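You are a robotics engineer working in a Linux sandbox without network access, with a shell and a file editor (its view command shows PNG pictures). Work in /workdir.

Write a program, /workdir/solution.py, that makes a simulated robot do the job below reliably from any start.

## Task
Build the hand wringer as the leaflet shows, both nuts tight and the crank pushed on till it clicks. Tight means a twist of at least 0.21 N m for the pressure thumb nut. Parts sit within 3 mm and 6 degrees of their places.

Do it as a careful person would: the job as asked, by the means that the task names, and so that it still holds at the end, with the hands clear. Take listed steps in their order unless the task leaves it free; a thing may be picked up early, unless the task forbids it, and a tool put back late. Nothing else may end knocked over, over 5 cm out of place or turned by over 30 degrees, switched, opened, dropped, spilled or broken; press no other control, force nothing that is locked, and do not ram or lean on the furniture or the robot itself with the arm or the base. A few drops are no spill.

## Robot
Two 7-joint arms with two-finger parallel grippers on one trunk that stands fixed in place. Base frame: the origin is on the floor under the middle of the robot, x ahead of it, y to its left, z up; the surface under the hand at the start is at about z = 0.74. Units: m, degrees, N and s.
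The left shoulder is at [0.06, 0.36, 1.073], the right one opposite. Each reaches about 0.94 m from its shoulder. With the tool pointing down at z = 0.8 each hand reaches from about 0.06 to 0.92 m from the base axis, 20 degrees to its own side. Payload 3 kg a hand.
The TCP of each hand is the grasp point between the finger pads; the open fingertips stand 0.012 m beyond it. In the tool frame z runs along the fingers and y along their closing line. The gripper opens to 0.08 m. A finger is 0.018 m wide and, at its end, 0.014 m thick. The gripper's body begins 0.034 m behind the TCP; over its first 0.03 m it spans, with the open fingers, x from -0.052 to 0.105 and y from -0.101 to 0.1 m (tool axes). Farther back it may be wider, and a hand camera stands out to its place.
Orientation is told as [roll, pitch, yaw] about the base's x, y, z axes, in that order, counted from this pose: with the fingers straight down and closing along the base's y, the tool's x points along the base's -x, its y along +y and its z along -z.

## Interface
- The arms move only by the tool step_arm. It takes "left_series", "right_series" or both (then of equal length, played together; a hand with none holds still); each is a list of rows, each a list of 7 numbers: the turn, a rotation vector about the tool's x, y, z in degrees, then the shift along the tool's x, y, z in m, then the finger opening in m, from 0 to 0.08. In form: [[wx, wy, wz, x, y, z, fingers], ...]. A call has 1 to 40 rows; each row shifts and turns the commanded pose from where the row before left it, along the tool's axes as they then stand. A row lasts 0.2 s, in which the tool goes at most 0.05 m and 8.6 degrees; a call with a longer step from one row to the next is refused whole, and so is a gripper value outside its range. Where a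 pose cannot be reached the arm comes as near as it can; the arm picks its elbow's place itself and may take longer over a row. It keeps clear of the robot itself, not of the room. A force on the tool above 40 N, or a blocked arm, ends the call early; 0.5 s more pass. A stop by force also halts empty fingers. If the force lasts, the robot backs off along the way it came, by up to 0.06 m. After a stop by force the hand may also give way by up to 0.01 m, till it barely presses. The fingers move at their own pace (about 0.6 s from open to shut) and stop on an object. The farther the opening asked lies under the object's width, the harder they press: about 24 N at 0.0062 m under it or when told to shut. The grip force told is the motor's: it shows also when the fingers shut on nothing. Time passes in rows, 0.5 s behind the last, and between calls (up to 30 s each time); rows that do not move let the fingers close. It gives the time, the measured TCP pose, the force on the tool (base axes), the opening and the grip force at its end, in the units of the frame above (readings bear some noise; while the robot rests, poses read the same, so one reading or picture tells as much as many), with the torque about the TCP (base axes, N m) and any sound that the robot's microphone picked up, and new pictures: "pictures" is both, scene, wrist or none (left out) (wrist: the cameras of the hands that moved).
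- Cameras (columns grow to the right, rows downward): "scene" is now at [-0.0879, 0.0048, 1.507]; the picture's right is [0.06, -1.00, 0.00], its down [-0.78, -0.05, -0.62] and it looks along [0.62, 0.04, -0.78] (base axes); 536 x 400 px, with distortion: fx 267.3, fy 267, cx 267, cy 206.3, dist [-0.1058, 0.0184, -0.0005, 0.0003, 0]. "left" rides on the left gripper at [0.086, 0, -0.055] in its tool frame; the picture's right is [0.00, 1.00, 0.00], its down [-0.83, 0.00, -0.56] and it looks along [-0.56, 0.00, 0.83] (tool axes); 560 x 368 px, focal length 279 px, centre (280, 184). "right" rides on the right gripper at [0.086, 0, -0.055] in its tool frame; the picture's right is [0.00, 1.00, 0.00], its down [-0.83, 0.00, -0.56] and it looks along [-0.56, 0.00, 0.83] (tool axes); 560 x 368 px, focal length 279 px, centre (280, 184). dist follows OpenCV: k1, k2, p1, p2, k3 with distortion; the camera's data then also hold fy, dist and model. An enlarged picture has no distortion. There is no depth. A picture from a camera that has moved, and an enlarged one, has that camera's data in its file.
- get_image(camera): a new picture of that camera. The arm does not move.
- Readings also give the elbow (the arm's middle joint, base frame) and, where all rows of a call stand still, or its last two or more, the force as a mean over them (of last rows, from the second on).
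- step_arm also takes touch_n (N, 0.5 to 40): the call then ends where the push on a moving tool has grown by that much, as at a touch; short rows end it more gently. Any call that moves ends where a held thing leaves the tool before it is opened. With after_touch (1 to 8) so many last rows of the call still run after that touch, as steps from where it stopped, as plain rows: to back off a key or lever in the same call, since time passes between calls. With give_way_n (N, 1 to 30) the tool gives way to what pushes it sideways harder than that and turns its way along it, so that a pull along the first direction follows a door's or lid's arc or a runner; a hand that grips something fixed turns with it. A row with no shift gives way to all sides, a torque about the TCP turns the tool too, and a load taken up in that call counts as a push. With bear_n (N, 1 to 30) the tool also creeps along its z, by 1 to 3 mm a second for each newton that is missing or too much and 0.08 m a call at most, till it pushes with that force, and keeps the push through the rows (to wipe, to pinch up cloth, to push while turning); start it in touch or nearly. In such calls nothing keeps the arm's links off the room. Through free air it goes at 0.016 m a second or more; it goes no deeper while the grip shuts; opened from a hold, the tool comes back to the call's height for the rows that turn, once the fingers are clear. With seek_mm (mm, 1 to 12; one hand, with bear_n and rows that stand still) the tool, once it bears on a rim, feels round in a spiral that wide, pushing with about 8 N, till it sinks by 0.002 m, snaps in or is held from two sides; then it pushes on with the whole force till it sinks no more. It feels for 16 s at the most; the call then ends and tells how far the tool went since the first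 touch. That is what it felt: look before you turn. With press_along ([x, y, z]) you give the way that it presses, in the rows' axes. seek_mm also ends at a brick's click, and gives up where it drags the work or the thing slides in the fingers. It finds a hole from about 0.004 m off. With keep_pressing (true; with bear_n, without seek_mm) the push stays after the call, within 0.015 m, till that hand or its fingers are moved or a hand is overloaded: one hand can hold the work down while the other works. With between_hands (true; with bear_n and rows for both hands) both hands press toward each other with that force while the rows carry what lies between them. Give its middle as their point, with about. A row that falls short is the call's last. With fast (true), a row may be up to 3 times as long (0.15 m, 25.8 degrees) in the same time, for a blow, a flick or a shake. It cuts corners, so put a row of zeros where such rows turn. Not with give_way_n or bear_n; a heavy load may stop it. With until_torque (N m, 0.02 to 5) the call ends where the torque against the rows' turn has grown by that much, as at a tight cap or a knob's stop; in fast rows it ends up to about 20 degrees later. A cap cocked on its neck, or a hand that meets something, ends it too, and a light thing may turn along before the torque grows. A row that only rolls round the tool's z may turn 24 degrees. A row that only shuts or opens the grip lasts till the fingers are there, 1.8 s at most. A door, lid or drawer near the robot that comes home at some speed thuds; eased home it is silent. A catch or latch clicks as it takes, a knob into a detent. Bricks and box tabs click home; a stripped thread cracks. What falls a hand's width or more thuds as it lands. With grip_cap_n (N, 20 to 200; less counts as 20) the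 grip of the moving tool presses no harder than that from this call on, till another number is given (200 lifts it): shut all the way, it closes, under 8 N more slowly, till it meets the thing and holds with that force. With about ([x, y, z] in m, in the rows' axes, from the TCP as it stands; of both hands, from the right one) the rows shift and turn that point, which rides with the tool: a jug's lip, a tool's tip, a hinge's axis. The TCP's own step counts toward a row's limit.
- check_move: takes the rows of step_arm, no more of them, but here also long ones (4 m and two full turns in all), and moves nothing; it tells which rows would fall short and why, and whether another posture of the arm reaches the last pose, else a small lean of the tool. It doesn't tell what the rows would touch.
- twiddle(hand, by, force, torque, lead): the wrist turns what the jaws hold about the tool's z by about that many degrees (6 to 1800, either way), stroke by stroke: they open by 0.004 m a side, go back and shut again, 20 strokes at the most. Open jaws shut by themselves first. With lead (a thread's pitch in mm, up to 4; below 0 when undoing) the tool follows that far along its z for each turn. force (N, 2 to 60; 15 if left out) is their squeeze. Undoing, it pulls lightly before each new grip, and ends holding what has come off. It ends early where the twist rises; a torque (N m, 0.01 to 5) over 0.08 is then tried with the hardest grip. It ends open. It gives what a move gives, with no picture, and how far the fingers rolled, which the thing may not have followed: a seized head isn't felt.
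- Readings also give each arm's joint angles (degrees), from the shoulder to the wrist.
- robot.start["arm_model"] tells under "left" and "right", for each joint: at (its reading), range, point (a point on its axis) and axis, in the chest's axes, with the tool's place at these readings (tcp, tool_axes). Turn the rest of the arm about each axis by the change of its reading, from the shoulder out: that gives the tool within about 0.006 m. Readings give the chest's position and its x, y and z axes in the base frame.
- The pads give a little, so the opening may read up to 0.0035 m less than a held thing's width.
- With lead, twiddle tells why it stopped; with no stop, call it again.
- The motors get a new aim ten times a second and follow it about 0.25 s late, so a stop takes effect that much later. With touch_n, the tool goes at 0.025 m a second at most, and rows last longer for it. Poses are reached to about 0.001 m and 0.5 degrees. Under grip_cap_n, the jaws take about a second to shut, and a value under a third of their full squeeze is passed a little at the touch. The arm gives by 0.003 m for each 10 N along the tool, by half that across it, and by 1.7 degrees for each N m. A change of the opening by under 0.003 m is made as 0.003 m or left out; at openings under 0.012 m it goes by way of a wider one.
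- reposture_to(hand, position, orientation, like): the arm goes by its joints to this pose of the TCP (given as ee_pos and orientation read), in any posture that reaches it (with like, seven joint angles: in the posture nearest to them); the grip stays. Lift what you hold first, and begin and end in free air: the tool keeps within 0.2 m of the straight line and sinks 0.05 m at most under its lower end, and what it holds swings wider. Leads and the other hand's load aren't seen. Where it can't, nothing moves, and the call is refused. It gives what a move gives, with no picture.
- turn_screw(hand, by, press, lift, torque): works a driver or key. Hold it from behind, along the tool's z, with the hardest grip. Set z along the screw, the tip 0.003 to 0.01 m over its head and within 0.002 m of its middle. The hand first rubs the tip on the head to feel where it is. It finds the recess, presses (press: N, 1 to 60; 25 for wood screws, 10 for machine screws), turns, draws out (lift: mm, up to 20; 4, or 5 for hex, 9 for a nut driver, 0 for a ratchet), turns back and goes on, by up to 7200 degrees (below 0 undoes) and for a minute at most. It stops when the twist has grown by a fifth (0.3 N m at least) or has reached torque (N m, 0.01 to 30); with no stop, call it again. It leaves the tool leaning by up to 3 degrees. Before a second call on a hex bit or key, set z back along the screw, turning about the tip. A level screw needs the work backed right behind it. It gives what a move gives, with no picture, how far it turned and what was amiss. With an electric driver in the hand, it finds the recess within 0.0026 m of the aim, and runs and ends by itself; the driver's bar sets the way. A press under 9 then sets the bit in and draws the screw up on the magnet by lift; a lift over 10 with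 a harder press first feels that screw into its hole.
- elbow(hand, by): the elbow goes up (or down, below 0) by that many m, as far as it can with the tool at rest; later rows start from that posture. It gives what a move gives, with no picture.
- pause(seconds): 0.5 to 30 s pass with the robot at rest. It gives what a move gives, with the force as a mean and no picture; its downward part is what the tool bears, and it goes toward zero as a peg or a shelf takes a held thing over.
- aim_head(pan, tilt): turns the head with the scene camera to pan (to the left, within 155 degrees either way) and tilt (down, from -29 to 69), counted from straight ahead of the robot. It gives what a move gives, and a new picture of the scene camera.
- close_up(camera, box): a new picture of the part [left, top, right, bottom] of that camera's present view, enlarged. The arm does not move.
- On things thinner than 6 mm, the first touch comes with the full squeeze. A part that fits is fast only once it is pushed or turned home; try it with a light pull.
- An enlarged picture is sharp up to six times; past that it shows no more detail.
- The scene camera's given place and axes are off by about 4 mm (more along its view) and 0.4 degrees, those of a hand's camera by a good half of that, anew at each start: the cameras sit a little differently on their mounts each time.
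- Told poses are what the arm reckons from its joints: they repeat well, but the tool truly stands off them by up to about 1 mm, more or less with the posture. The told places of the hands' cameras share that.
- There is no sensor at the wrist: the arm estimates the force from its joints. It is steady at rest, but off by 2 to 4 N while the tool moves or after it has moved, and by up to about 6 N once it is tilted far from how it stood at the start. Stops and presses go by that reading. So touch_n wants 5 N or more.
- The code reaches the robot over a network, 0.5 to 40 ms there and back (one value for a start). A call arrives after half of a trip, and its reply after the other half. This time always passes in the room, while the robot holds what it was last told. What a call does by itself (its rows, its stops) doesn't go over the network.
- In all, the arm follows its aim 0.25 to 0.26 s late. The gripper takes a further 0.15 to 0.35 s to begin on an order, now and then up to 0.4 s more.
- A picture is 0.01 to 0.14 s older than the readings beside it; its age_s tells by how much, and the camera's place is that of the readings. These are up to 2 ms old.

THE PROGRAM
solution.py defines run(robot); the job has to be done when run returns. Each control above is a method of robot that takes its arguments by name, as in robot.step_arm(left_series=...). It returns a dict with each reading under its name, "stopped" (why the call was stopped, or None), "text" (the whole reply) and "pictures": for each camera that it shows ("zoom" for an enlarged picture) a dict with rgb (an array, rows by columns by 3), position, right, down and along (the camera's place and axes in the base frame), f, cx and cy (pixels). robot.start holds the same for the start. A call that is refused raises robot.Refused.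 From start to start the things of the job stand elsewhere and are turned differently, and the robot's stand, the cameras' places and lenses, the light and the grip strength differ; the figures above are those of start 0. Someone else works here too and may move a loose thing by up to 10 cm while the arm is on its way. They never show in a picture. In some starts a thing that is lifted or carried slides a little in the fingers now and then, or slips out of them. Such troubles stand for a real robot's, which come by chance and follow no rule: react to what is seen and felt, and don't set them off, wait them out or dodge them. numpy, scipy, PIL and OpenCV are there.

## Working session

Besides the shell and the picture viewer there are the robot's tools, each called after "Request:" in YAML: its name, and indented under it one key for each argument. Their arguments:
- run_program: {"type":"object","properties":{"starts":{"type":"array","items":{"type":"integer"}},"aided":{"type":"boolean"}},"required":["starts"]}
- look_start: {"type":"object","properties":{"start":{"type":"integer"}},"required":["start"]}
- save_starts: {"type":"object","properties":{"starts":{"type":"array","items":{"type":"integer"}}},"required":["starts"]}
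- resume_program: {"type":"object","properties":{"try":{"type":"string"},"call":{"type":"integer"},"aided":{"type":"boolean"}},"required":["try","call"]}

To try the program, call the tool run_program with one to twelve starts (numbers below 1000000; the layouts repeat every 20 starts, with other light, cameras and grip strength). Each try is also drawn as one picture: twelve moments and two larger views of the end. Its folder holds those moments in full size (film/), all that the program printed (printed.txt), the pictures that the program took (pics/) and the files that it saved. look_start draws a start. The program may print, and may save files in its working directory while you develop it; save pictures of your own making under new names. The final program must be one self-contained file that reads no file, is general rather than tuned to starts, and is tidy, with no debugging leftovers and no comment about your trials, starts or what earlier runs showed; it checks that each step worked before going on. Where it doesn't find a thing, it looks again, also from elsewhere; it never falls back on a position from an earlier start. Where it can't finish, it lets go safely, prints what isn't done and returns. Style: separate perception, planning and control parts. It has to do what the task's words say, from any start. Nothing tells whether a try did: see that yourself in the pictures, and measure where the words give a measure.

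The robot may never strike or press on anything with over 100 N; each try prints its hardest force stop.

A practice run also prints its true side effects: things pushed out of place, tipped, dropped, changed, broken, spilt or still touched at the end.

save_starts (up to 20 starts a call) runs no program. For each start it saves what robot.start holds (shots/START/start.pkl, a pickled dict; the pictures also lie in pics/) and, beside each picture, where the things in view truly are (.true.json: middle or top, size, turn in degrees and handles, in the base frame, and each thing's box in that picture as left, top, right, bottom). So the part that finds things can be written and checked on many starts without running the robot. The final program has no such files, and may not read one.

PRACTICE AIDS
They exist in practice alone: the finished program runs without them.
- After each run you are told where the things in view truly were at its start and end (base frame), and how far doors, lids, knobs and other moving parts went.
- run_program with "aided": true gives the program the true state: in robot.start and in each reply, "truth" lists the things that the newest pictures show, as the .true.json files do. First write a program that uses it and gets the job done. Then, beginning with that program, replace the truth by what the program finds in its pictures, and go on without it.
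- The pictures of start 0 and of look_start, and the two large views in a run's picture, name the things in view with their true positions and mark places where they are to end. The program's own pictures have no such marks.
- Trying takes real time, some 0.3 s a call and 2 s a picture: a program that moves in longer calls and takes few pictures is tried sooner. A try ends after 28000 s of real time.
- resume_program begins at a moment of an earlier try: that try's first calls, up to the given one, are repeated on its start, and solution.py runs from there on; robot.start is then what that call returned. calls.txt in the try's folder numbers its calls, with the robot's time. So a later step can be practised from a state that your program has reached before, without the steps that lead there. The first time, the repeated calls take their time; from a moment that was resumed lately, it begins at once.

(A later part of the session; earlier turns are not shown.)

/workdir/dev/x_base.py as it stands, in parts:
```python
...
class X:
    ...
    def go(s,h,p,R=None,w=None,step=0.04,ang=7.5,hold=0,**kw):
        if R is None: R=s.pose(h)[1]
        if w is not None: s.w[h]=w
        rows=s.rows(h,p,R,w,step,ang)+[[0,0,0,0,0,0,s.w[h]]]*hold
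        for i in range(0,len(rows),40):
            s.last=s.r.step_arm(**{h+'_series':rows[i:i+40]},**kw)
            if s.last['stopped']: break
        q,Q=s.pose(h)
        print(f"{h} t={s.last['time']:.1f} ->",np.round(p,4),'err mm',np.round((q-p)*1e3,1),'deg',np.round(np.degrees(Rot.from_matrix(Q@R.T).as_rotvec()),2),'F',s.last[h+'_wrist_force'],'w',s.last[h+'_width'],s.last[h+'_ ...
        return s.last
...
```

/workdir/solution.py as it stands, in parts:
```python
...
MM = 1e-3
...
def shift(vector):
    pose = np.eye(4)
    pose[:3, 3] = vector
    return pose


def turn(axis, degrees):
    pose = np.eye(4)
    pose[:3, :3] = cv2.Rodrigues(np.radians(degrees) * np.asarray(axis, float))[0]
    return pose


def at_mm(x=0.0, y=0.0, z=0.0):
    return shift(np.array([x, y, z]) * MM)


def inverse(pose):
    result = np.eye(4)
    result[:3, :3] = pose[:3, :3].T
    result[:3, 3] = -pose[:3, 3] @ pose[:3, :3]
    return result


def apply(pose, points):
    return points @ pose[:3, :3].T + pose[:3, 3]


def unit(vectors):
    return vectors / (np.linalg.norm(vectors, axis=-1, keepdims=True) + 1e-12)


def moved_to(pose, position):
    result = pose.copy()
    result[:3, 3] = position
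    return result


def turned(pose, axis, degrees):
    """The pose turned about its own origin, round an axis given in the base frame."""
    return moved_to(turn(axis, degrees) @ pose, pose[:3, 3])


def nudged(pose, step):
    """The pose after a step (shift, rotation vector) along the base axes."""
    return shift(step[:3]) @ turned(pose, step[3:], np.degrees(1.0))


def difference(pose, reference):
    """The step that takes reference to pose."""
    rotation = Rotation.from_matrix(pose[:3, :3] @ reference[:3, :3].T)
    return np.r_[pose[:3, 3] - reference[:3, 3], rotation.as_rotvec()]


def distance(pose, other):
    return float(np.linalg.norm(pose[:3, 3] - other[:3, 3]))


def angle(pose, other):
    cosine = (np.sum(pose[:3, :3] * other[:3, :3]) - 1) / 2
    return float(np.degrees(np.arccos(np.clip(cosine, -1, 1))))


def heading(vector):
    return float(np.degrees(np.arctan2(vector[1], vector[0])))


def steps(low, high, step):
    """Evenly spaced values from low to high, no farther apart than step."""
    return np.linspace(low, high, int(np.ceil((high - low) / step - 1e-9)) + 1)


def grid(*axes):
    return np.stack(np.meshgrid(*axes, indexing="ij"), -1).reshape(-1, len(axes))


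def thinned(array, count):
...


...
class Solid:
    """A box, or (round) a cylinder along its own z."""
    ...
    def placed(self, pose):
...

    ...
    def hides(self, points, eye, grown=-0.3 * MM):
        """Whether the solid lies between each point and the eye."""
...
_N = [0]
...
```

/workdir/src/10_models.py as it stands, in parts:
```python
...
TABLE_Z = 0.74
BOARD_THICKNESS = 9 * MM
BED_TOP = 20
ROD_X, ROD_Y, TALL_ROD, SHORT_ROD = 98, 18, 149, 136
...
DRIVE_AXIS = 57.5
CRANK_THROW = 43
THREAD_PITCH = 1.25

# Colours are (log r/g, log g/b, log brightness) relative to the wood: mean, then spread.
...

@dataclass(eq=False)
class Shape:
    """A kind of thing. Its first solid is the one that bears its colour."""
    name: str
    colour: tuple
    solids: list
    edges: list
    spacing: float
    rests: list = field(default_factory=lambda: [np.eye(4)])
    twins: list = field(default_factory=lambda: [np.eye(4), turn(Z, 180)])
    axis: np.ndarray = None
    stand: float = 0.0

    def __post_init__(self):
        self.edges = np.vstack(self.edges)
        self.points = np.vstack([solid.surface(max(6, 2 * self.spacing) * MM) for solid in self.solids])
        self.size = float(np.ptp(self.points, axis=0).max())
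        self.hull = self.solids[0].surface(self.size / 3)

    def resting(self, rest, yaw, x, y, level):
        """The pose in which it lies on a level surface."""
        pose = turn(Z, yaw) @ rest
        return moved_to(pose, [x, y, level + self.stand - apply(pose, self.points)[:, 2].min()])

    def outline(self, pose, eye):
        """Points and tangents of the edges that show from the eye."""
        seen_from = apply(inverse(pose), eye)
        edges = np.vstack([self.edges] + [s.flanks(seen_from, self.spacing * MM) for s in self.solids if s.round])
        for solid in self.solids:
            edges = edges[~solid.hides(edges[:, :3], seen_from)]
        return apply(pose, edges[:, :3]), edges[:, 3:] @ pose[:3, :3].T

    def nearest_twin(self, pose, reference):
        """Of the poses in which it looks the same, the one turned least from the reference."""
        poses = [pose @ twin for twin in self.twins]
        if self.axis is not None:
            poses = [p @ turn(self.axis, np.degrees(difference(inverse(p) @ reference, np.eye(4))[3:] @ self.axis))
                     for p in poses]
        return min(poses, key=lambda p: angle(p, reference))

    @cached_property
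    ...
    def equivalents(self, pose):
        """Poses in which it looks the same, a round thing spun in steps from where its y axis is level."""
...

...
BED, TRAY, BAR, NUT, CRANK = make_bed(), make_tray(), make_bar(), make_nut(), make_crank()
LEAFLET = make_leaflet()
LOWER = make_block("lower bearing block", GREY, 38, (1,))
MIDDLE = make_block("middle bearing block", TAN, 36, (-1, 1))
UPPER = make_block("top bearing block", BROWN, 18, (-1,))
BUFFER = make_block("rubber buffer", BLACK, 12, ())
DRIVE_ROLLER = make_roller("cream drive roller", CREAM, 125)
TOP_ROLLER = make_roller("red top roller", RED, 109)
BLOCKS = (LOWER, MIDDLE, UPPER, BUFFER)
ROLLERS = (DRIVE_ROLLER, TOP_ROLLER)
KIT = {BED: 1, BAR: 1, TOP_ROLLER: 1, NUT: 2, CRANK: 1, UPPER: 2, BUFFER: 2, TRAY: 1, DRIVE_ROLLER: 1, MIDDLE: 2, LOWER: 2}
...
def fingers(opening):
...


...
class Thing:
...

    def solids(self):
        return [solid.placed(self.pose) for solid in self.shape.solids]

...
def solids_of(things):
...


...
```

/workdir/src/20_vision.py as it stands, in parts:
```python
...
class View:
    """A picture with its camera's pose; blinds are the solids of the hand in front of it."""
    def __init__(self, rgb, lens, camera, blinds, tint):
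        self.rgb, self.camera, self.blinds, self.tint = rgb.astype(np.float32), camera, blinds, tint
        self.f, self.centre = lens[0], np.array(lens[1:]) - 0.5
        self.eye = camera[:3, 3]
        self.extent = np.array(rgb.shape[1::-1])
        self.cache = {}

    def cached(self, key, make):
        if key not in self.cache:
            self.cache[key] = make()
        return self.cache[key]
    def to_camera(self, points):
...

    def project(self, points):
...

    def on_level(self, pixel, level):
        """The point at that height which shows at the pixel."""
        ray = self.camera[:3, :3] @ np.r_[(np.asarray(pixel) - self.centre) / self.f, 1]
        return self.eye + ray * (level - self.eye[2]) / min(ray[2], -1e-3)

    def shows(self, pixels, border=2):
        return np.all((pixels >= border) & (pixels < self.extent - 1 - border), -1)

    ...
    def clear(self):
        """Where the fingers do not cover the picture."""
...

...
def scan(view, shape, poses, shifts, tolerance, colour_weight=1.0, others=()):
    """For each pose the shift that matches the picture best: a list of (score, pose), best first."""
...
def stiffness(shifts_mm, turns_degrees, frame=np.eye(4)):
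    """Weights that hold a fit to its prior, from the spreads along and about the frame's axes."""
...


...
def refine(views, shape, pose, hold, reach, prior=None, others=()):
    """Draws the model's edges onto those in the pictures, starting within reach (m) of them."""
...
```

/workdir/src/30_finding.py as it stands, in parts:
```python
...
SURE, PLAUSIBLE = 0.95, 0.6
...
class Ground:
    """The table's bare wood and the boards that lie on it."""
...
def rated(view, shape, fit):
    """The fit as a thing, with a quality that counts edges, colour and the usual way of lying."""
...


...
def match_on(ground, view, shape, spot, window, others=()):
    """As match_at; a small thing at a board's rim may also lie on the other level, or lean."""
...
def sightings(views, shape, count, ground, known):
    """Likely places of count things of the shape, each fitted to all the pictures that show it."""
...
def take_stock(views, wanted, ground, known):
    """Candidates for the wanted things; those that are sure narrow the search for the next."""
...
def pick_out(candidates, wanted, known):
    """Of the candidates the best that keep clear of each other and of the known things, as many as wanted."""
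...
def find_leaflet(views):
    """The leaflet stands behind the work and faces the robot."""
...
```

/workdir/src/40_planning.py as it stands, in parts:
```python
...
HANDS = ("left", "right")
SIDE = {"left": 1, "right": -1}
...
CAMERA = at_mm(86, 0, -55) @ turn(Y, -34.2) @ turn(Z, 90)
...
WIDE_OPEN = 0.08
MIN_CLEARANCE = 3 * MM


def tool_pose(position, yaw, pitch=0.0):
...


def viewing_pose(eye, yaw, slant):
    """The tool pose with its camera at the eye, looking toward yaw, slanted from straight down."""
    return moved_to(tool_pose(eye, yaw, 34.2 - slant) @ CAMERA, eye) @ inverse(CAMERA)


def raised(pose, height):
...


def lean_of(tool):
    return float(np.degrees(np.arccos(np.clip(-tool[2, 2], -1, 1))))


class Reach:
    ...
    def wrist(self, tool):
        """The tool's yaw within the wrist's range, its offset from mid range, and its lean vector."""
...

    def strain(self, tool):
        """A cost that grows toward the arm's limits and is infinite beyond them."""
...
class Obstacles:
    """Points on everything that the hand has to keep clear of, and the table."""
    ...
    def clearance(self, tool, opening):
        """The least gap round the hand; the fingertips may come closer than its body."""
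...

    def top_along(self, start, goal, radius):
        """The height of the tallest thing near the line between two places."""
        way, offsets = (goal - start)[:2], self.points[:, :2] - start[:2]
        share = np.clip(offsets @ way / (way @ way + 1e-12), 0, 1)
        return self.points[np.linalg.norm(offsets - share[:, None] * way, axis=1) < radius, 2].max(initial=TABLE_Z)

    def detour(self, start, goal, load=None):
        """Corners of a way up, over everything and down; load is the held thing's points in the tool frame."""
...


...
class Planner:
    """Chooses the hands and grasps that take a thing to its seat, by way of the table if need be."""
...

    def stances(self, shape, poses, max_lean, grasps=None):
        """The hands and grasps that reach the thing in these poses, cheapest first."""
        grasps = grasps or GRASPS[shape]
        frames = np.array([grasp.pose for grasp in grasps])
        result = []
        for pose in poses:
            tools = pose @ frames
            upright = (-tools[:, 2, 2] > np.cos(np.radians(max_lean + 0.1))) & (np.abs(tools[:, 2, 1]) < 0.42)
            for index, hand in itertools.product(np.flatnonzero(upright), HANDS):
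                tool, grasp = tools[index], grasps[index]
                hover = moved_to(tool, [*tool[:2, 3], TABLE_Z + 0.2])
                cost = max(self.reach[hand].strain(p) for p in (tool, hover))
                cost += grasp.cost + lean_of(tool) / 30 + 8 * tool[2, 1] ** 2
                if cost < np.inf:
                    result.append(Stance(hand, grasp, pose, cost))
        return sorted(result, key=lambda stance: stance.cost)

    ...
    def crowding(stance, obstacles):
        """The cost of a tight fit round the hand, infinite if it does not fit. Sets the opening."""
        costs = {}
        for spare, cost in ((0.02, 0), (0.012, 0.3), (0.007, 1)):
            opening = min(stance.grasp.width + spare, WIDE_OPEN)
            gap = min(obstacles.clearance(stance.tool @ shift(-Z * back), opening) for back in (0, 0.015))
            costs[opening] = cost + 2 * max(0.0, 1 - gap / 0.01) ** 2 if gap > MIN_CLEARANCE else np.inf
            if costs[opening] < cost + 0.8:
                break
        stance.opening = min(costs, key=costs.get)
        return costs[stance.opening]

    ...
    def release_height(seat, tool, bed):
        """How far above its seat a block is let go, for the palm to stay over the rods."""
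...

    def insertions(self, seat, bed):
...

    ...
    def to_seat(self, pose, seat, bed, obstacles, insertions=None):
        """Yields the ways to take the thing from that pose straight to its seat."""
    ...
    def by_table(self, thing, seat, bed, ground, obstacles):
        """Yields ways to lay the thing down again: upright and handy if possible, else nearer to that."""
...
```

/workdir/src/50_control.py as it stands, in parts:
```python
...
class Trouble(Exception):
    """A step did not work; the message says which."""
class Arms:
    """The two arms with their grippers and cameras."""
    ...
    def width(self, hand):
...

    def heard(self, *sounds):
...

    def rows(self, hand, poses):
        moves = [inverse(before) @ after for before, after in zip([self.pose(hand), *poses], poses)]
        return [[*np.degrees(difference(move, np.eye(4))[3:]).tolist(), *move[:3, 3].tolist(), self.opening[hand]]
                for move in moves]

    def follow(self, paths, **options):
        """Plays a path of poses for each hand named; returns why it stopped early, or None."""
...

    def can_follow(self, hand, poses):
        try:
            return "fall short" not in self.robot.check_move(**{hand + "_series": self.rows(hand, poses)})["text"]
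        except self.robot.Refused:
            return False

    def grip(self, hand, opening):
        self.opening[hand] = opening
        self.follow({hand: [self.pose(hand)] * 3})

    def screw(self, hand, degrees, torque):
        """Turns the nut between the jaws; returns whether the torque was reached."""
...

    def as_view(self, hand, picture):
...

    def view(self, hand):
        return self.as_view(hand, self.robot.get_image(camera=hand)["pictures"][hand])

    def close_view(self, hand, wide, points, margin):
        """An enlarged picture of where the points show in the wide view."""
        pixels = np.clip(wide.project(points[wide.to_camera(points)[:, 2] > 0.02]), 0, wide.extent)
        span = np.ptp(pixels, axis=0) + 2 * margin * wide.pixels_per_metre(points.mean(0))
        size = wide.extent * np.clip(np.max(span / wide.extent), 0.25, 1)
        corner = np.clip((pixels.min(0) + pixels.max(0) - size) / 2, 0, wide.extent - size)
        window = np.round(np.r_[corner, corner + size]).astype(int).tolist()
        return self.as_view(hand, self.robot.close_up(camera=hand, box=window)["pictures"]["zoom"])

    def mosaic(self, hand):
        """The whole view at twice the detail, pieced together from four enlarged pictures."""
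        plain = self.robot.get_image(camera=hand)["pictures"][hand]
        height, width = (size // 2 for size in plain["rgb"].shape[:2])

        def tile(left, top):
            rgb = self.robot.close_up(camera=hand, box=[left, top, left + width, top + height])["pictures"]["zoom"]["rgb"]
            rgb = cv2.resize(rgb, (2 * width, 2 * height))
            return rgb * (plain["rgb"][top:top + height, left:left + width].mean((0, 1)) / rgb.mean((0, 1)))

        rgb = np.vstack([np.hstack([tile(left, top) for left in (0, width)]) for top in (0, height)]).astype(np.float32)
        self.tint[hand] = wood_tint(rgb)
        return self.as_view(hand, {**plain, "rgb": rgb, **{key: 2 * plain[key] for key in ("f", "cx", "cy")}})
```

```bash
cd /workdir && python - <<'EOF'
import re
def sub(p,a,b,cnt=1):
    s=open(p).read(); assert a in s,(p,a); open(p,'w').write(s.replace(a,b,cnt))
def between(p,a,b,new):
    s=open(p).read(); i=s.index(a); j=s.index(b,i) if b else len(s); open(p,'w').write(s[:i]+new+s[j:])
# ---- models
p='src/10_models.py'
between(p,'@dataclass(eq=False)\nclass Thing:','    def solids(self):','''@dataclass(eq=False)
class Thing:
    """One thing on the table, where it was last seen: from close by if checked. It is fixed once in its place."""
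    shape: Shape
    pose: np.ndarray
    quality: float = 0.0
    checked: bool = False
    fixed: bool = False

''')
between(p,'@dataclass(eq=False)\nclass Seat:',None,'''@dataclass(eq=False)
class Seat:
    """A part's place in the bed's frame. Along the way out, it is free from lead on and caught below catch."""
    shape: Shape
    pose: np.ndarray
    lead: float
    catch: float
    way_out: np.ndarray = field(default_factory=lambda: Z)
    part: Thing = None

    def poses(self, bed):
        if self.shape is CRANK:
            return [bed @ self.pose @ HUB @ turn(X, spin) @ inverse(HUB) for spin in (0, 180)]
        return self.shape.equivalents(bed @ self.pose)


def make_steps():
    """The seats in the leaflet's order, those of one kind together; the crank's end of the bed is +x."""
    def blocks(shape, bottom):
        height = shape.solids[0].half[2] / MM
        return [Seat(shape, at_mm(end * ROD_X, 0, bottom + height), (TALL_ROD - bottom) * MM,
                     (SHORT_ROD - 8 - bottom) * MM) for end in (-1, 1)]

    def long_part(shape, height, lead, catch):
        return [Seat(shape, at_mm(z=height), lead * MM, catch * MM)]

    nuts = [Seat(NUT, at_mm(end * ROD_X, end * ROD_Y, 143), 13 * MM, 10.5 * MM) for end in (-1, 1)]
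    crank = [Seat(CRANK, at_mm(108 + 53.5, CRANK_THROW, DRIVE_AXIS), 17 * MM, 10 * MM, X)]
    return [blocks(LOWER, BED_TOP), long_part(TRAY, BED_TOP + 7.5, 4, 2.5), long_part(DRIVE_ROLLER, DRIVE_AXIS, 9, 2.5),
            blocks(MIDDLE, 58), long_part(TOP_ROLLER, 93.5, 9, 2.5), blocks(UPPER, 94), blocks(BUFFER, 112),
            long_part(BAR, 130, TALL_ROD - 124, 5), nuts, crank]


''')
sub(p,"THREAD_PITCH = 1.25\n","HUB = at_mm(y=-CRANK_THROW)\nTHREAD_PITCH = 1.25\n")
# ---- vision
p='src/20_vision.py'
sub(p,"""        self.eye = camera[:3, 3]
        self.extent = np.array(rgb.shape[1::-1])
        self.cache = {}
""","""        self.eye = camera[:3, 3]
        self.extent = np.array(rgb.shape[1::-1])
        self.cache = {}

    def remounted(self, correction):
        return View(self.rgb, (self.f, *(self.centre + 0.5)), self.camera @ correction, self.blinds, self.tint)
""")
between(p,"    def on_level(","    def shows(","")
s=open(p).read().rstrip()+'''


def track(views, shape, pose, shifts_mm, turns_degrees, frame=np.eye(4), others=()):
    """Fits the shape near the pose, searching twice as far as the spreads along and about the frame's axes."""
    windows = 2 * MM * np.broadcast_to(shifts_mm, 3)
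    tolerance = max(MM, windows.max() / 8)
    shifts = grid(*[steps(-w, w, tolerance) if w > 2.5 * MM else [0] for w in windows]) @ frame[:3, :3].T
    loosest = np.argmax(turns_degrees)
    swing, step = 2 * turns_degrees[loosest], np.degrees(3 * tolerance / shape.size)
    poses = [turned(pose, frame[:3, loosest], a) for a in (steps(-swing, swing, step) if swing > step else [0])]
    starts = [pose] + [start for _, start in scan(views[0], shape, poses, shifts, tolerance, 0, others)[:2]]
    hold = stiffness(shifts_mm, turns_degrees, frame)
    fits = [refine(views, shape, start, hold, 1.5 * tolerance, pose, others) for start in starts]
    return max(fits, key=lambda fit: fit.support + 0.03 * (fit is fits[0]))


def hand_eye(views, bed):
    """The correction to a camera's told pose that makes its pictures of the bed agree, and the bed's pose."""
    fits = [track([view], BED, bed, (6, 6, 4), (0.4, 0.4, 1.5)) for view in views]
    pairs = [(view, refine([view], BED, fit.pose, stiffness(6, 2), 2 * MM)) for view, fit in zip(views, fits)]
    pairs = [(view, fit) for view, fit in pairs if fit.support > 0.55]
    arm_error = np.linalg.inv(stiffness(0.5, 0.08))
    roots = [np.linalg.cholesky(np.linalg.inv(np.linalg.inv(fit.weights + np.eye(6)) + arm_error)).T for _, fit in pairs]
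    spreads = np.r_[np.array([3, 3, 4]) * MM, np.radians([0.3, 0.3, 0.3]), np.array([10, 10, 0.5]) * MM, np.radians(3)]

    def unpack(scaled):
        values = scaled * spreads
        return nudged(np.eye(4), values[:6]), nudged(bed, np.r_[values[6:9], 0, 0, values[9]])

    def misfit(scaled):
        correction, pose = unpack(scaled)
        return np.concatenate([root @ difference(view.camera @ correction @ inverse(view.camera) @ fit.pose, pose)
                               for (view, fit), root in zip(pairs, roots)] + [scaled])

    return unpack(least_squares(misfit, np.zeros(10), loss="soft_l1", f_scale=2).x) if len(pairs) > 1 else None


'''
open(p,'w').write(s)
# ---- finding
p='src/30_finding.py'
s=open(p).read().rstrip()+'''


def levelled(shape, pose):
    """The pose laid flat on the table or a board if it nearly is, else None."""
    upward = max((side * axis for axis in pose[:3, :3].T for side in (-1, 1)), key=lambda axis: axis[2])
    lean = np.degrees(np.arccos(min(1.0, upward[2])))
    flat = turned(pose, unit(np.cross(upward, Z)), lean)
    bottom = apply(flat, shape.points)[:, 2].min() - shape.stand
    drop = min((bottom - level for level in (TABLE_Z, TABLE_Z + BOARD_THICKNESS)), key=abs)
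    return shift(-Z * drop) @ flat if abs(drop) < 3.5 * MM and lean < min(4, 0.25 / shape.size) else None


def settled(view, thing, others):
    """The thing fitted closely: flat on the ground unless the picture shows it leaning."""
    shape = thing.shape
    tilts = (0.1 if shape in ROLLERS else 8, 8, 8)
    fit = refine([view], shape, thing.pose, stiffness(6, tilts, thing.pose), 2.5 * MM, others=others)
    flat = levelled(shape, fit.pose)
    if flat is not None:
        lying = refine([view], shape, flat, stiffness((6, 6, 0.5), (0.2, 0.2, 8)), 2 * MM, others=others)
        fit = lying if lying.support > fit.support - 0.08 else fit
    return rated(view, shape, fit)


def recognise(view, thing, ground, others):
    """What a close picture shows where the thing is thought to be; blocks may have been mistaken for each other."""
    fit = track([view], thing.shape, thing.pose, (5, 5, 1), (1, 1, 4), others=others)
    found = [settled(view, replace(thing, pose=fit.pose), others)]
    for shape in BLOCKS if thing.shape in BLOCKS else [thing.shape]:
        if shape is thing.shape or max(t.quality for t in found) < SURE + 0.15:
            match = match_on(ground, view, shape, thing.pose[:3, 3], 0.018, others)
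            found += [settled(view, match, others)] if match else []
    return max(found, key=lambda candidate: candidate.quality)


class Scene:
    """What is known of the table and the things on it."""

    def __init__(self):
        self.things, self.mistakes, self.ground, self.bed = [], [], None, None

    def loose(self, shape):
        return [thing for thing in self.things if thing.shape is shape and not thing.fixed]

    def besides(self, *things):
        return [thing for thing in self.things if thing not in things]

    def cover(self, thing, *ignored):
        """The solids of the other things that stand near enough to hide it."""
        return solids_of(other for other in self.besides(thing, *ignored) if other.shape is not LEAFLET
                         and distance(other.pose, thing.pose) < 0.15 + (other.shape.size + thing.shape.size) / 2)

    def assembly(self):
        return [thing for thing in self.things if thing.fixed and thing.shape is not LEAFLET]

    def move_bed(self, pose):
        change = pose @ inverse(self.bed.pose)
        for thing in self.assembly():
            thing.pose = change @ thing.pose

    def find_workplace(self, views):
        """Finds the ground, the leaflet and the bed; returns whether the bed was seen."""
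        self.ground, leaflet = Ground(views), find_leaflet(views)
        self.things = [replace(leaflet, fixed=True)] if leaflet and leaflet.quality > 0.4 else []
        beds = [bed for bed in sightings(views, BED, 1, self.ground, self.things) if bed.quality > PLAUSIBLE]
        if beds:
            self.bed = replace(max(beds, key=lambda bed: bed.quality), fixed=True)
            self.things.append(self.bed)
        return bool(beds)

    def missing(self, things):
        counts = {shape: count - sum(thing.shape is shape for thing in things) for shape, count in KIT.items()}
        return {shape: count for shape, count in counts.items() if count > 0}

    def update(self, views):
        """Looks afresh for all that has not been seen from close by."""
        known = [thing for thing in self.things if thing.fixed or thing.checked]
        wanted = self.missing(known)
        found = take_stock(views, wanted, self.ground, known)
        found += [replace(thing, quality=0.85 * thing.quality) for thing in self.besides(*known) if thing.shape in wanted]
        for thing in found:
            thing.quality -= 0.2 * sum(m.shape is thing.shape and distance(m.pose, thing.pose) < 0.02 for m in self.mistakes)
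        self.things = known + pick_out([thing for thing in found if thing.quality > PLAUSIBLE], wanted, known)


'''
open(p,'w').write(s)
# ---- planning
p='src/40_planning.py'
sub(p,'''    def stances(self, shape''','''    def viewpoints(self, thing, cover, obstacles, hands, slant, like=None):
        """Yields hands and tool poses for a clear look at the whole thing, best first."""
        points = thinned(thing.points(), 60)
        middle, options = (points.min(0) + points.max(0)) / 2, []
        for yaw, more_slant, farther in itertools.product(range(-180, 180, 20), (0, -15, 15), (0, 0.07)):
            sight = apply(turn(Z, yaw) @ turn(Y, -slant - more_slant), -Z)
            eye = middle - (max(0.19, 1.2 * thing.shape.size) + farther) * sight
            tool = viewing_pose(eye, yaw, slant + more_slant)
            strains = {hand: self.reach[hand].strain(tool) for hand in hands}
            if min(strains.values()) < np.inf:
                local = apply(inverse(tool @ CAMERA), points)
                seen = np.all(np.abs(local[:, :2]) < local[:, 2:] * [0.92, 0.6], 1)
                for solid in (*cover, *(finger.placed(tool) for finger in fingers(WIDE_OPEN))):
                    seen &= ~solid.hides(points, eye)
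                cost = 8 * (1 - seen.mean()) + abs(more_slant) / 30 + 6 * farther
                cost += 0 if like is None else angle(tool, like) / 120
                options += [(cost + strain, hand, tool) for hand, strain in strains.items() if strain < np.inf]
        for _, hand, tool in sorted(options, key=lambda option: option[0]):
            if obstacles.clearance(tool, WIDE_OPEN) > 0.018:
                yield hand, tool

    def stances(self, shape''')
sub(p,'''def lean_of(tool):''','''def backed_off(tool, length):
    """The tool drawn back as nearly straight up as the fingers allow."""
    return shift(length * unit(Z - tool[2, 1] * tool[:3, 1])) @ tool


def lean_of(tool):''')
sub(p,"obstacles.clearance(stance.tool @ shift(-Z * back), opening)","obstacles.clearance(backed_off(stance.tool, back), opening)")
sub(p,'''    def top_along(self''','''    def top_along(self''')
s=open(p).read().rstrip()+'''

    def assign(self, seats, things, scene):
        """Which thing to take to which seat next, with the pick that it would need."""
        ways = {(seat, thing): next(self.to_seat(thing.pose, seat, scene.bed.pose, obstacles_in(scene, thing)), None)
                for seat in seats for thing in things}
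        costs = {pair: (way[0] if way else RELAY_COST) - pair[1].quality for pair, way in ways.items()}
        matchings = [list(zip(*orders)) for orders in
                     itertools.product(itertools.permutations(seats), itertools.permutations(things))]
        pair = min(min(matchings, key=lambda pairs: sum(map(costs.get, pairs))), key=costs.get)
        return *pair, ways[pair] and ways[pair][1]

    def crank_end(self, seats, scene):
        """The bed's pose, turned so that the crank and its roller are easiest to fit."""
        def effort(bed):
            total, built = 0.0, [thing for thing in scene.things if thing.shape is LEAFLET] + [Thing(BED, bed)]
            for seat in seats:
                if seat.shape in (DRIVE_ROLLER, CRANK):
                    obstacles = Obstacles(built, scene.ground.boards)
                    ends = [end.cost + self.crowding(end, obstacles) for end in self.insertions(seat, bed)[:12]]
                    ways = [next(self.to_seat(thing.pose, seat, bed, obstacles), None) for thing in scene.loose(seat.shape)]
                    total += min([way[0] for way in ways if way] + [RELAY_COST + min(ends, default=np.inf)])
                built.append(Thing(seat.shape, bed @ seat.pose))
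            return total

        return min((scene.bed.pose @ twin for twin in BED.twins), key=effort)


'''
open(p,'w').write(s)
sub(p,"MIN_CLEARANCE = 3 * MM\n","MIN_CLEARANCE = 3 * MM\nRELAY_COST = 12\n")
sub(p,'''@dataclass(eq=False)
class Grasp:''','''def obstacles_in(scene, *ignored):
    return Obstacles(scene.besides(*ignored), scene.ground.boards if scene.ground else [])


@dataclass(eq=False)
class Grasp:''')
# ---- control
p='src/50_control.py'
sub(p,"self.follow({hand: [self.pose(hand)] * 3})","self.follow({hand: [self.pose(hand)] * 2})")
sub(p,'''    def view(self, hand):
        return self.as_view(hand, self.robot.get_image(camera=hand)["pictures"][hand])
''','''    def picture(self, hand):
        self.follow({hand: [self.pose(hand)]}, pictures="wrist")
        return self.reading["pictures"][hand]

    def view(self, hand):
        return self.as_view(hand, self.picture(hand))
''')
sub(p,'plain = self.robot.get_image(camera=hand)["pictures"][hand]','plain = self.picture(hand)')
sub(p,'''        pixels = np.clip(wide.project(points[wide.to_camera(points)[:, 2] > 0.02]), 0, wide.extent)''','''        pixels = np.clip(wide.project(points), 0, wide.extent)''')
sub(p,"self.rows(hand, poses)})","self.rows(hand, thinned(np.array(poses), 40))})")
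sub(p,"zip([self.pose(hand), *poses], poses)]","zip([self.pose(hand), *poses], poses)]")
s=open(p).read().rstrip()+'''


@dataclass(eq=False)
class Hold:
    """A thing in a hand: grasp is the tool's pose in its frame, origin the pose it was taken from."""
    hand: str
    thing: Thing
    grasp: np.ndarray
    width: float
    origin: np.ndarray

    def load(self):
        return apply(inverse(self.grasp), self.thing.shape.points)


class Mover:
    """Moves the hands about the scene and keeps track of what they hold."""

    def __init__(self, arms, reach, scene):
        self.arms, self.reach, self.scene, self.hold = arms, reach, scene, None

    def obstacles(self):
        return obstacles_in(self.scene, self.hold and self.hold.thing)

    def path(self, hand, corners, pace=1.0):
        ends = zip([self.arms.pose(hand), *corners], corners)
        return [pose for start, goal in ends for pose in self.reach[hand].line(start, goal, pace)]

    def can_visit(self, hand, goals):
        """Whether the arm can go to these poses in turn, each time over the things between them."""
        obstacles = self.obstacles()
        corners = [c for start, goal in zip([self.arms.pose(hand), *goals], goals) for c in obstacles.detour(start, goal)]
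        self.park(other_hand(hand))
        return self.arms.can_follow(hand, self.path(hand, corners, 3))

    def play(self, paths, **options):
        stop = self.arms.follow(paths, **options)
        if self.hold:
            self.hold.thing.pose = self.arms.pose(self.hold.hand) @ inverse(self.hold.grasp)
            if self.arms.width(self.hold.hand) < self.hold.width - 5 * MM:
                raise Trouble(f"the {self.hold.thing.shape.name} left the fingers")
        return stop

    def glide(self, hand, *corners, pace=1.0):
        """Straight moves through free air."""
        stop = self.play({hand: self.path(hand, corners, pace)})
        if stop:
            raise Trouble(f"the {hand} arm was stopped: {stop}")

    def travel(self, hand, goal):
        """Goes up, over everything and down to the goal, with the other hand out of the way."""
        self.park(other_hand(hand))
        self.go(hand, goal)

    def go(self, hand, goal):
        load = self.hold.load() if self.hold and self.hold.hand == hand else None
        *corners, _ = self.obstacles().detour(self.arms.pose(hand), goal, load)
        if corners and distance(corners[-1], moved_to(goal, [*goal[:2, 3], corners[-1][2, 3]])) < MM:
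            self.glide(hand, *corners)
            corners = []
        self.glide(hand, *corners, goal)
        if distance(self.arms.pose(hand), goal) > 6 * MM or angle(self.arms.pose(hand), goal) > 3:
            raise Trouble(f"the {hand} arm fell short")

    def park(self, hand):
        if distance(self.arms.pose(hand), PARKED[hand]) > 0.03:
            self.go(hand, PARKED[hand])

    def go_both(self, goals):
        obstacles = self.obstacles()
        stop = self.play({hand: self.path(hand, obstacles.detour(self.arms.pose(hand), goal)) for hand, goal in goals.items()})
        if stop:
            raise Trouble(f"the arms were stopped: {stop}")

    def creep(self, hand, goal, stride, touch=10):
        """Goes slowly toward the goal; returns whether something was touched on the way."""
        start = self.arms.pose(hand)
        way = difference(goal, start)
        count = int(max(distance(goal, start) / stride, angle(goal, start) / 2)) + 1
        return bool(self.play({hand: [nudged(start, way * (k + 1) / count) for k in range(count)]}, touch_n=touch))

    def take(self, stance, thing):
        """Lowers the open hand round the thing and grips it."""
        hand, tool = stance.hand, thing.pose @ stance.grasp.pose
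        self.glide(hand, backed_off(tool, 0.035), pace=0.5)
        if self.creep(hand, tool, 4 * MM) and distance(self.arms.pose(hand), tool) > 3 * MM:
            raise Trouble(f"the fingers met something on the way to the {thing.shape.name}")
        self.arms.grip(hand, 0.0)
        if abs(self.arms.width(hand) - stance.grasp.width + MM) > 3 * MM:
            self.arms.grip(hand, stance.opening)
            raise Trouble(f"the fingers did not close on the {thing.shape.name}")
        self.hold = Hold(hand, thing, stance.grasp.pose, self.arms.width(hand), thing.pose)

    def let_go(self, opening):
        hold, self.hold = self.hold, None
        self.arms.grip(hold.hand, opening)

    def rise(self, hand, length):
        self.glide(hand, backed_off(self.arms.pose(hand), length), pace=0.6)

    def lay_down(self, pose, opening):
        hand, tool = self.hold.hand, pose @ self.hold.grasp
        self.travel(hand, raised(tool, 0.025))
        self.creep(hand, raised(tool, -MM), 2 * MM, 7)
        self.let_go(opening)
        self.rise(hand, 0.04)


'''
open(p,'w').write(s)
p='src/40_planning.py'
sub(p,'''def viewing_pose(''','''PARKED = {hand: tool_pose([0.33, 0.5 * side, 1.08], 0) for hand, side in SIDE.items()}


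def other_hand(hand):
    return HANDS[1 - HANDS.index(hand)]


def viewing_pose(''')
EOF
cat > src/60_looking.py <<'EOF'
# ---------------------------------------------------------------- looking

# Rounds of survey stations: the cameras' x, the left one's y, the right one's y, their height and slant.
SURVEYS = (((0.42, 0.3, -0.2, 1.22, 12), (0.5, 0.3, -0.2, 1.22, 33)),
           ((0.3, 0.45, -0.05, 1.18, 28), (0.3, 0.1, -0.4, 1.18, 28)),
           ((0.52, 0.45, -0.05, 1.16, 5), (0.52, 0.12, -0.38, 1.16, 5)))
SEEN = 0.45


class Lookout:
    """Moves the hand cameras about and keeps the scene up to date."""

    def __init__(self, mover, planner):
        self.mover, self.planner, self.arms, self.scene = mover, planner, mover.arms, mover.scene
        self.rounds = itertools.cycle(SURVEYS)

    def survey(self):
        """Pictures of the whole table as pairs of hand and view, each time from other places."""
        views = []
        self.arms.opening = dict.fromkeys(HANDS, WIDE_OPEN)
        for x, *sides, height, slant in next(self.rounds):
            self.mover.go_both({hand: viewing_pose([x, y, height], 0, slant) for hand, y in zip(HANDS, sides)})
            views += [(hand, self.arms.mosaic(hand)) for hand in HANDS]
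        return views

    def get_bearings(self):
        """Finds the bed, calibrates both cameras on it and then finds the parts."""
        pictures = []
        for _ in SURVEYS:
            pictures += self.survey()
            if self.scene.find_workplace([view for _, view in pictures]):
                break
        else:
            raise Trouble("the bed was not found")
        for hand in HANDS:
            self.calibrate(hand)
        views = [view.remounted(self.arms.mount[hand]) for hand, view in pictures]
        self.scene.ground = Ground(views)
        self.scene.update(views)
        if self.scene.missing(self.scene.things):
            self.scene.update([view for _, view in self.survey()])

    def go_and_look(self, thing, hands, slant, like=None, apart_from=()):
        """Takes a camera to a good view of the thing; returns the hand, an enlarged view and the wide one."""
        options = self.planner.viewpoints(thing, self.scene.cover(thing), self.mover.obstacles(), hands, slant, like)
        options = sorted(itertools.islice(options, 40 if apart_from else 5),
                         key=lambda option: -min([70] + [angle(option[1], pose) for pose in apart_from]))
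        for hand, tool in options[:5]:
            if self.mover.can_visit(hand, [tool]):
                self.arms.opening[hand] = WIDE_OPEN
                self.mover.travel(hand, tool)
                return hand, *self.look(hand, thing.points(), 0.022)
        raise Trouble(f"no camera gets a view of the {thing.shape.name}")

    def look(self, hand, points, margin):
        wide = self.arms.view(hand)
        return self.arms.close_view(hand, wide, points, margin), wide

    def calibrate(self, hand):
        views, tools = [], []
        for slant in (35, 15, 35, 25, 25):
            _, _, wide = self.go_and_look(self.scene.bed, [hand], slant, apart_from=tools)
            self.find_bed([wide], 6)
            views.append(wide)
            tools.append(self.arms.pose(hand))
            result = len(views) > 2 and hand_eye(views[-3:], self.scene.bed.pose)
            if result:
                self.arms.mount[hand], self.scene.bed.pose = result
                return
        raise Trouble(f"the {hand} camera's pictures of the bed do not agree")

    def find_bed(self, views, spread=2.0, others=()):
        """Fits the bed anew, last of all to the widest view; returns whether it was seen."""
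        bed, parts = self.scene.bed, [thing for thing in self.scene.assembly() if thing is not self.scene.bed]
        start = BED.resting(np.eye(4), heading(bed.pose[:3, 0]), *bed.pose[:2, 3], TABLE_Z)
        fit = track(views[::-1], BED, start, (spread, spread, spread / 2.5), (0.15, 0.15, 1), others=[*solids_of(parts), *others])
        if fit.support < SEEN:
            poses = [turned(start, Z, yaw) for yaw in range(-45, 46, 3)]
            shifts = grid(steps(-0.12, 0.12, 4 * MM), steps(-0.12, 0.12, 4 * MM), [0])
            for _, pose in scan(views[-1], BED, poses, shifts, 4 * MM, 0.5, others)[:3]:
                cover = [solid.placed(pose @ inverse(bed.pose)) for solid in solids_of(parts)]
                moved = track(views[-1:], BED, pose, (3, 3, 1), (0.15, 0.15, 1.5), others=[*cover, *others])
                fit = moved if moved.support > max(fit.support, SEEN + 0.1) else fit
        if fit.support >= SEEN:
            self.scene.move_bed(fit.pose)
        return fit.support >= SEEN

    def loose(self, shape):
        """The loose things of that shape; if none is known, they are searched for."""
        for _ in SURVEYS:
            if not self.scene.loose(shape):
                self.scene.update([view for _, view in self.survey()])
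        if not self.scene.loose(shape):
            raise Trouble(f"no {shape.name} was found")
        return self.scene.loose(shape)

    def inspect(self, thing, pick):
        """Measures a loose thing from close by, following it if it has been moved."""
        shape, scene = thing.shape, self.scene
        for _ in range(3):
            _, close, wide = self.go_and_look(thing, [pick.hand] if pick else HANDS, 32, pick and pick.tool)
            found = recognise(close, thing, scene.ground, scene.cover(thing))
            if found.quality > PLAUSIBLE + 0.2:
                thing.shape, thing.pose, thing.quality, thing.checked = found.shape, found.pose, found.quality, True
                if thing.shape is not shape:
                    raise Trouble(f"a {thing.shape.name} was taken for a {shape.name}")
                return
            scene.mistakes.append(replace(thing))
            nearby = pick_out(sightings([wide], shape, 1, scene.ground, scene.besides(thing)), {shape: 1}, scene.besides(thing))
            if not nearby or nearby[0].quality < PLAUSIBLE + 0.1:
                break
            thing.pose, pick = nearby[0].pose, None
        scene.things.remove(thing)
        raise Trouble(f"the {shape.name} is not where it was seen")

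    def confirm(self, hand, thing):
        """A last look at the thing from just above it."""
        close, _ = self.look(hand, thing.points(), 0.012)
        tilt = 0.3 if levelled(thing.shape, thing.pose) is not None else 2
        fit = track([close], thing.shape, thing.pose, (2, 2, 2 * tilt), (tilt, tilt, 2.5), others=self.scene.cover(thing))
        if fit.support < SEEN:
            raise Trouble(f"the {thing.shape.name} is no longer under the hand")
        thing.pose = fit.pose

    def measure_hold(self, hold, views=None):
        """Finds how the thing sits between the fingers."""
        tool, shape = self.arms.pose(hold.hand), hold.thing.shape
        views = views or self.look(hold.hand, hold.thing.points(), 0.01)
        tool = self.arms.pose(hold.hand)
        pitch = 8 if shape.size < 0.1 else 3
        fit = track(views[:1], shape, tool @ inverse(hold.grasp), (4, 0.8, 4), (0.5, pitch, 0.5), tool)
        if fit.support < SEEN:
            raise Trouble(f"the {shape.name} does not show between the fingers")
        hold.thing.pose, hold.grasp = fit.pose, inverse(fit.pose) @ tool

    def measure_seated(self, seat, thing, views):
        """Fits the thing near its seat; returns its offset along and about the bed's axes, or None."""
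        bed, cover = self.scene.bed.pose, self.scene.cover(thing)
        ideal = seat.shape.nearest_twin(bed @ seat.pose, thing.pose)
        fits = [track(views, seat.shape, raised(ideal, height), (1.2, 1.2, 3), (1, 1, 1), bed, cover)
                for height in np.arange(0, seat.lead + 0.01, 0.01)]
        fit = max(fits, key=lambda fit: fit.support + 0.08 * (fit is fits[0]))
        if fit.support < SEEN:
            return None
        thing.pose = fit.pose
        return difference(inverse(bed) @ fit.pose, inverse(bed) @ ideal)


EOF
cat > src/70_job.py <<'EOF'
# ---------------------------------------------------------------- the job

ATTEMPTS = 8
NUT_TORQUE = 0.3


class Builder:
    """Takes the leaflet's steps in their order and checks each."""

    def __init__(self, robot):
        self.arms, self.scene, self.planner = Arms(robot), Scene(), Planner(robot.start["chest position"])
        self.mover = Mover(self.arms, self.planner.reach, self.scene)
        self.lookout = Lookout(self.mover, self.planner)
        self.steps = make_steps()
        self.seats = [seat for step in self.steps for seat in step]

    def build(self):
        self.lookout.get_bearings()
        self.scene.bed.pose = self.planner.crank_end(self.seats, self.scene)
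        for step in self.steps:
            self.complete(step)

    def complete(self, step):
        trouble = None
        for _ in range(ATTEMPTS * len(step)):
            open_seats = [seat for seat in step if seat.part is None]
            if not open_seats:
                return
            try:
                self.advance(open_seats)
            except Trouble as error:
                trouble = error
                self.recover()
        if any(seat.part is None for seat in step):
            raise trouble or Trouble(f"the {step[0].shape.name} could not be brought to its place")

    def advance(self, seats):
        """Takes one part to one of the seats, or to where it can be gripped better."""
        seat, thing, pick = self.planner.assign(seats, self.lookout.loose(seats[0].shape), self.scene)
        self.lookout.inspect(thing, pick)
        direct, pick, end = self.choose_way(seat, thing)
        self.pick_up(thing, pick)
        if not direct:
            self.lookout.measure_hold(self.mover.hold)
            self.mover.lay_down(end.pose, end.opening)
        elif seat.shape is CRANK:
            self.fit_crank(seat, end)
        elif seat.shape is NUT:
            self.fit_nut(seat, end)
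        else:
            self.stack(seat, end)

    def choose_way(self, seat, thing):
        bed, obstacles = self.scene.bed.pose, obstacles_in(self.scene, thing)
        for direct, ways in ((True, self.planner.to_seat(thing.pose, seat, bed, obstacles)),
                             (False, self.planner.by_table(thing, seat, bed, self.scene.ground, obstacles))):
            for _, pick, end in itertools.islice(ways, 10):
                if self.mover.can_visit(pick.hand, [pick.tool, end.tool]):
                    return direct, pick, end
        raise Trouble(f"no grasp takes the {thing.shape.name} to its place")

    def pick_up(self, thing, pick):
        thing.pose = pick.pose
        self.arms.opening[pick.hand] = pick.opening
        self.mover.travel(pick.hand, backed_off(pick.tool, 0.06))
        self.lookout.confirm(pick.hand, thing)
        self.mover.take(pick, thing)
        self.mover.rise(pick.hand, 0.04)

    def insert(self, seat, end, depth):
        """Lines the held part up with its seat and feeds it in until depth (m) is left."""
        hold, hand = self.mover.hold, end.hand
        goal = inverse(self.scene.bed.pose) @ end.pose

        def tool_at(left):
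            return self.scene.bed.pose @ shift(left * seat.way_out) @ goal @ hold.grasp

        def left_over():
            return apply(inverse(self.scene.bed.pose), hold.thing.pose[:3, 3]) @ seat.way_out - goal[:3, 3] @ seat.way_out

        self.lookout.measure_hold(hold)
        self.mover.travel(hand, tool_at(max(seat.lead + 0.025, (TALL_ROD + 45) * MM - goal[2, 3]) if seat.shape is not CRANK else seat.lead + 0.025))
        for _ in range(4):
            self.line_up(seat, hold)
            self.mover.glide(hand, tool_at(seat.lead + 0.02), pace=0.5)
            self.line_up(seat, hold)
            self.mover.glide(hand, tool_at(seat.lead + 0.012), tool_at(seat.lead + 5 * MM), pace=0.2)
            target = depth(tool_at(0))
            if not self.mover.creep(hand, tool_at(max(target, seat.catch)), 2 * MM, 8) and target < seat.catch:
                self.mover.creep(hand, tool_at(target), 4 * MM if seat.catch - target > 0.012 else 2 * MM, 8)
                return
            if left_over() < seat.catch + MM:
                return
            self.mover.glide(hand, shift(self.scene.bed.pose[:3, :3] @ seat.way_out * (seat.lead + 0.025 - left_over())) @ self.arms.pose(hand), pace=0.4)
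        raise Trouble(f"the {seat.shape.name} does not go into its place")

    def line_up(self, seat, hold):
        """Measures the held part and the bed in the same pictures."""
        target = apply(self.scene.bed.pose @ shift(seat.lead * seat.way_out) @ seat.pose, seat.shape.points)
        views = self.lookout.look(hold.hand, np.vstack([hold.thing.points(), target]), 0.008)
        self.lookout.measure_hold(hold, views)
        if not self.lookout.find_bed(views, others=hold.thing.solids()):
            raise Trouble("the bed does not show under the hand")

    def stack(self, seat, end):
        thing = self.mover.hold.thing
        self.insert(seat, end, lambda tool: max(0.5 * MM, self.planner.release_height(seat, tool, self.scene.bed.pose)))
        self.mover.let_go(end.opening)
        self.mover.rise(end.hand, 0.04)
        thing.pose, thing.fixed = seat.shape.nearest_twin(self.scene.bed.pose @ seat.pose, thing.pose), True
        offset = self.check(seat, thing, end.hand)
        if offset is None or np.linalg.norm(offset[:3]) > 4.5 * MM:
            thing.fixed = False
            raise Trouble(f"the {seat.shape.name} does not sit in its place")
        seat.part = thing

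    def check(self, seat, thing, hand):
        _, close, wide = self.lookout.go_and_look(thing, [hand], 45, self.arms.pose(hand))
        thing.fixed = False
        self.lookout.find_bed([close, wide], others=thing.solids())
        thing.fixed = True
        return self.lookout.measure_seated(seat, thing, [close])

    def fit_nut(self, seat, end):
        thing, hand = self.mover.hold.thing, end.hand
        self.insert(seat, end, lambda tool: 6 * MM)
        self.mover.let_go(0.045)
        thing.fixed = True
        self.tighten(seat, thing, hand)
        seat.part = thing

    def tighten(self, seat, thing, hand):
        yaw = self.planner.reach[hand].wrist(self.arms.pose(hand))[0]
        for _ in range(4):
            tool = tool_pose([*(self.scene.bed.pose @ seat.pose)[:2, 3], thing.pose[2, 3] + 9 * MM], yaw)
            self.mover.creep(hand, tool, 4 * MM)
            tight = self.arms.screw(hand, 1800, NUT_TORQUE)
            self.mover.rise(hand, 0.03)
            self.mover.glide(hand, raised(tool, 0.04))
            views = self.lookout.look(hand, thing.points(), 0.02)
            thing.fixed = False
            self.lookout.find_bed(views, others=thing.solids())
            thing.fixed = True
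            offset = self.lookout.measure_seated(seat, thing, views[:1])
            if offset is None:
                self.scene.things.remove(thing)
                raise Trouble("the thumb nut is not on its rod")
            if tight:
                return
        raise Trouble("the thumb nut does not get tight")

    def fit_crank(self, seat, end):
        thing, hand = self.mover.hold.thing, end.hand
        self.insert(seat, end, lambda tool: 4 * MM)
        push = shift(-1.5 * MM * self.scene.bed.pose[:3, 0])
        for _ in range(12):
            self.mover.play({hand: [push @ self.arms.pose(hand)]})
            if self.arms.heard("snap", "click"):
                break
        else:
            raise Trouble("the crank did not click")
        self.mover.let_go(end.opening)
        self.mover.rise(hand, 0.06)
        thing.fixed, seat.part = True, thing

    def recover(self):
        """Empties the hands and lifts them clear."""
        hold = self.mover.hold
        if hold:
            try:
                self.mover.play({hold.hand: [self.arms.pose(hold.hand)] * 3})
                self.mover.lay_down(hold.origin, min(hold.width + 0.012, WIDE_OPEN))
            except Trouble:
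                if self.mover.hold:
                    self.mover.let_go(min(hold.width + 0.012, WIDE_OPEN))
                self.scene.things.remove(hold.thing)

    def withdraw(self):
        self.recover()
        for hand in HANDS:
            self.mover.park(hand)


def run(robot):
    builder = Builder(robot)
    try:
        builder.build()
    except (Trouble, robot.Refused) as trouble:
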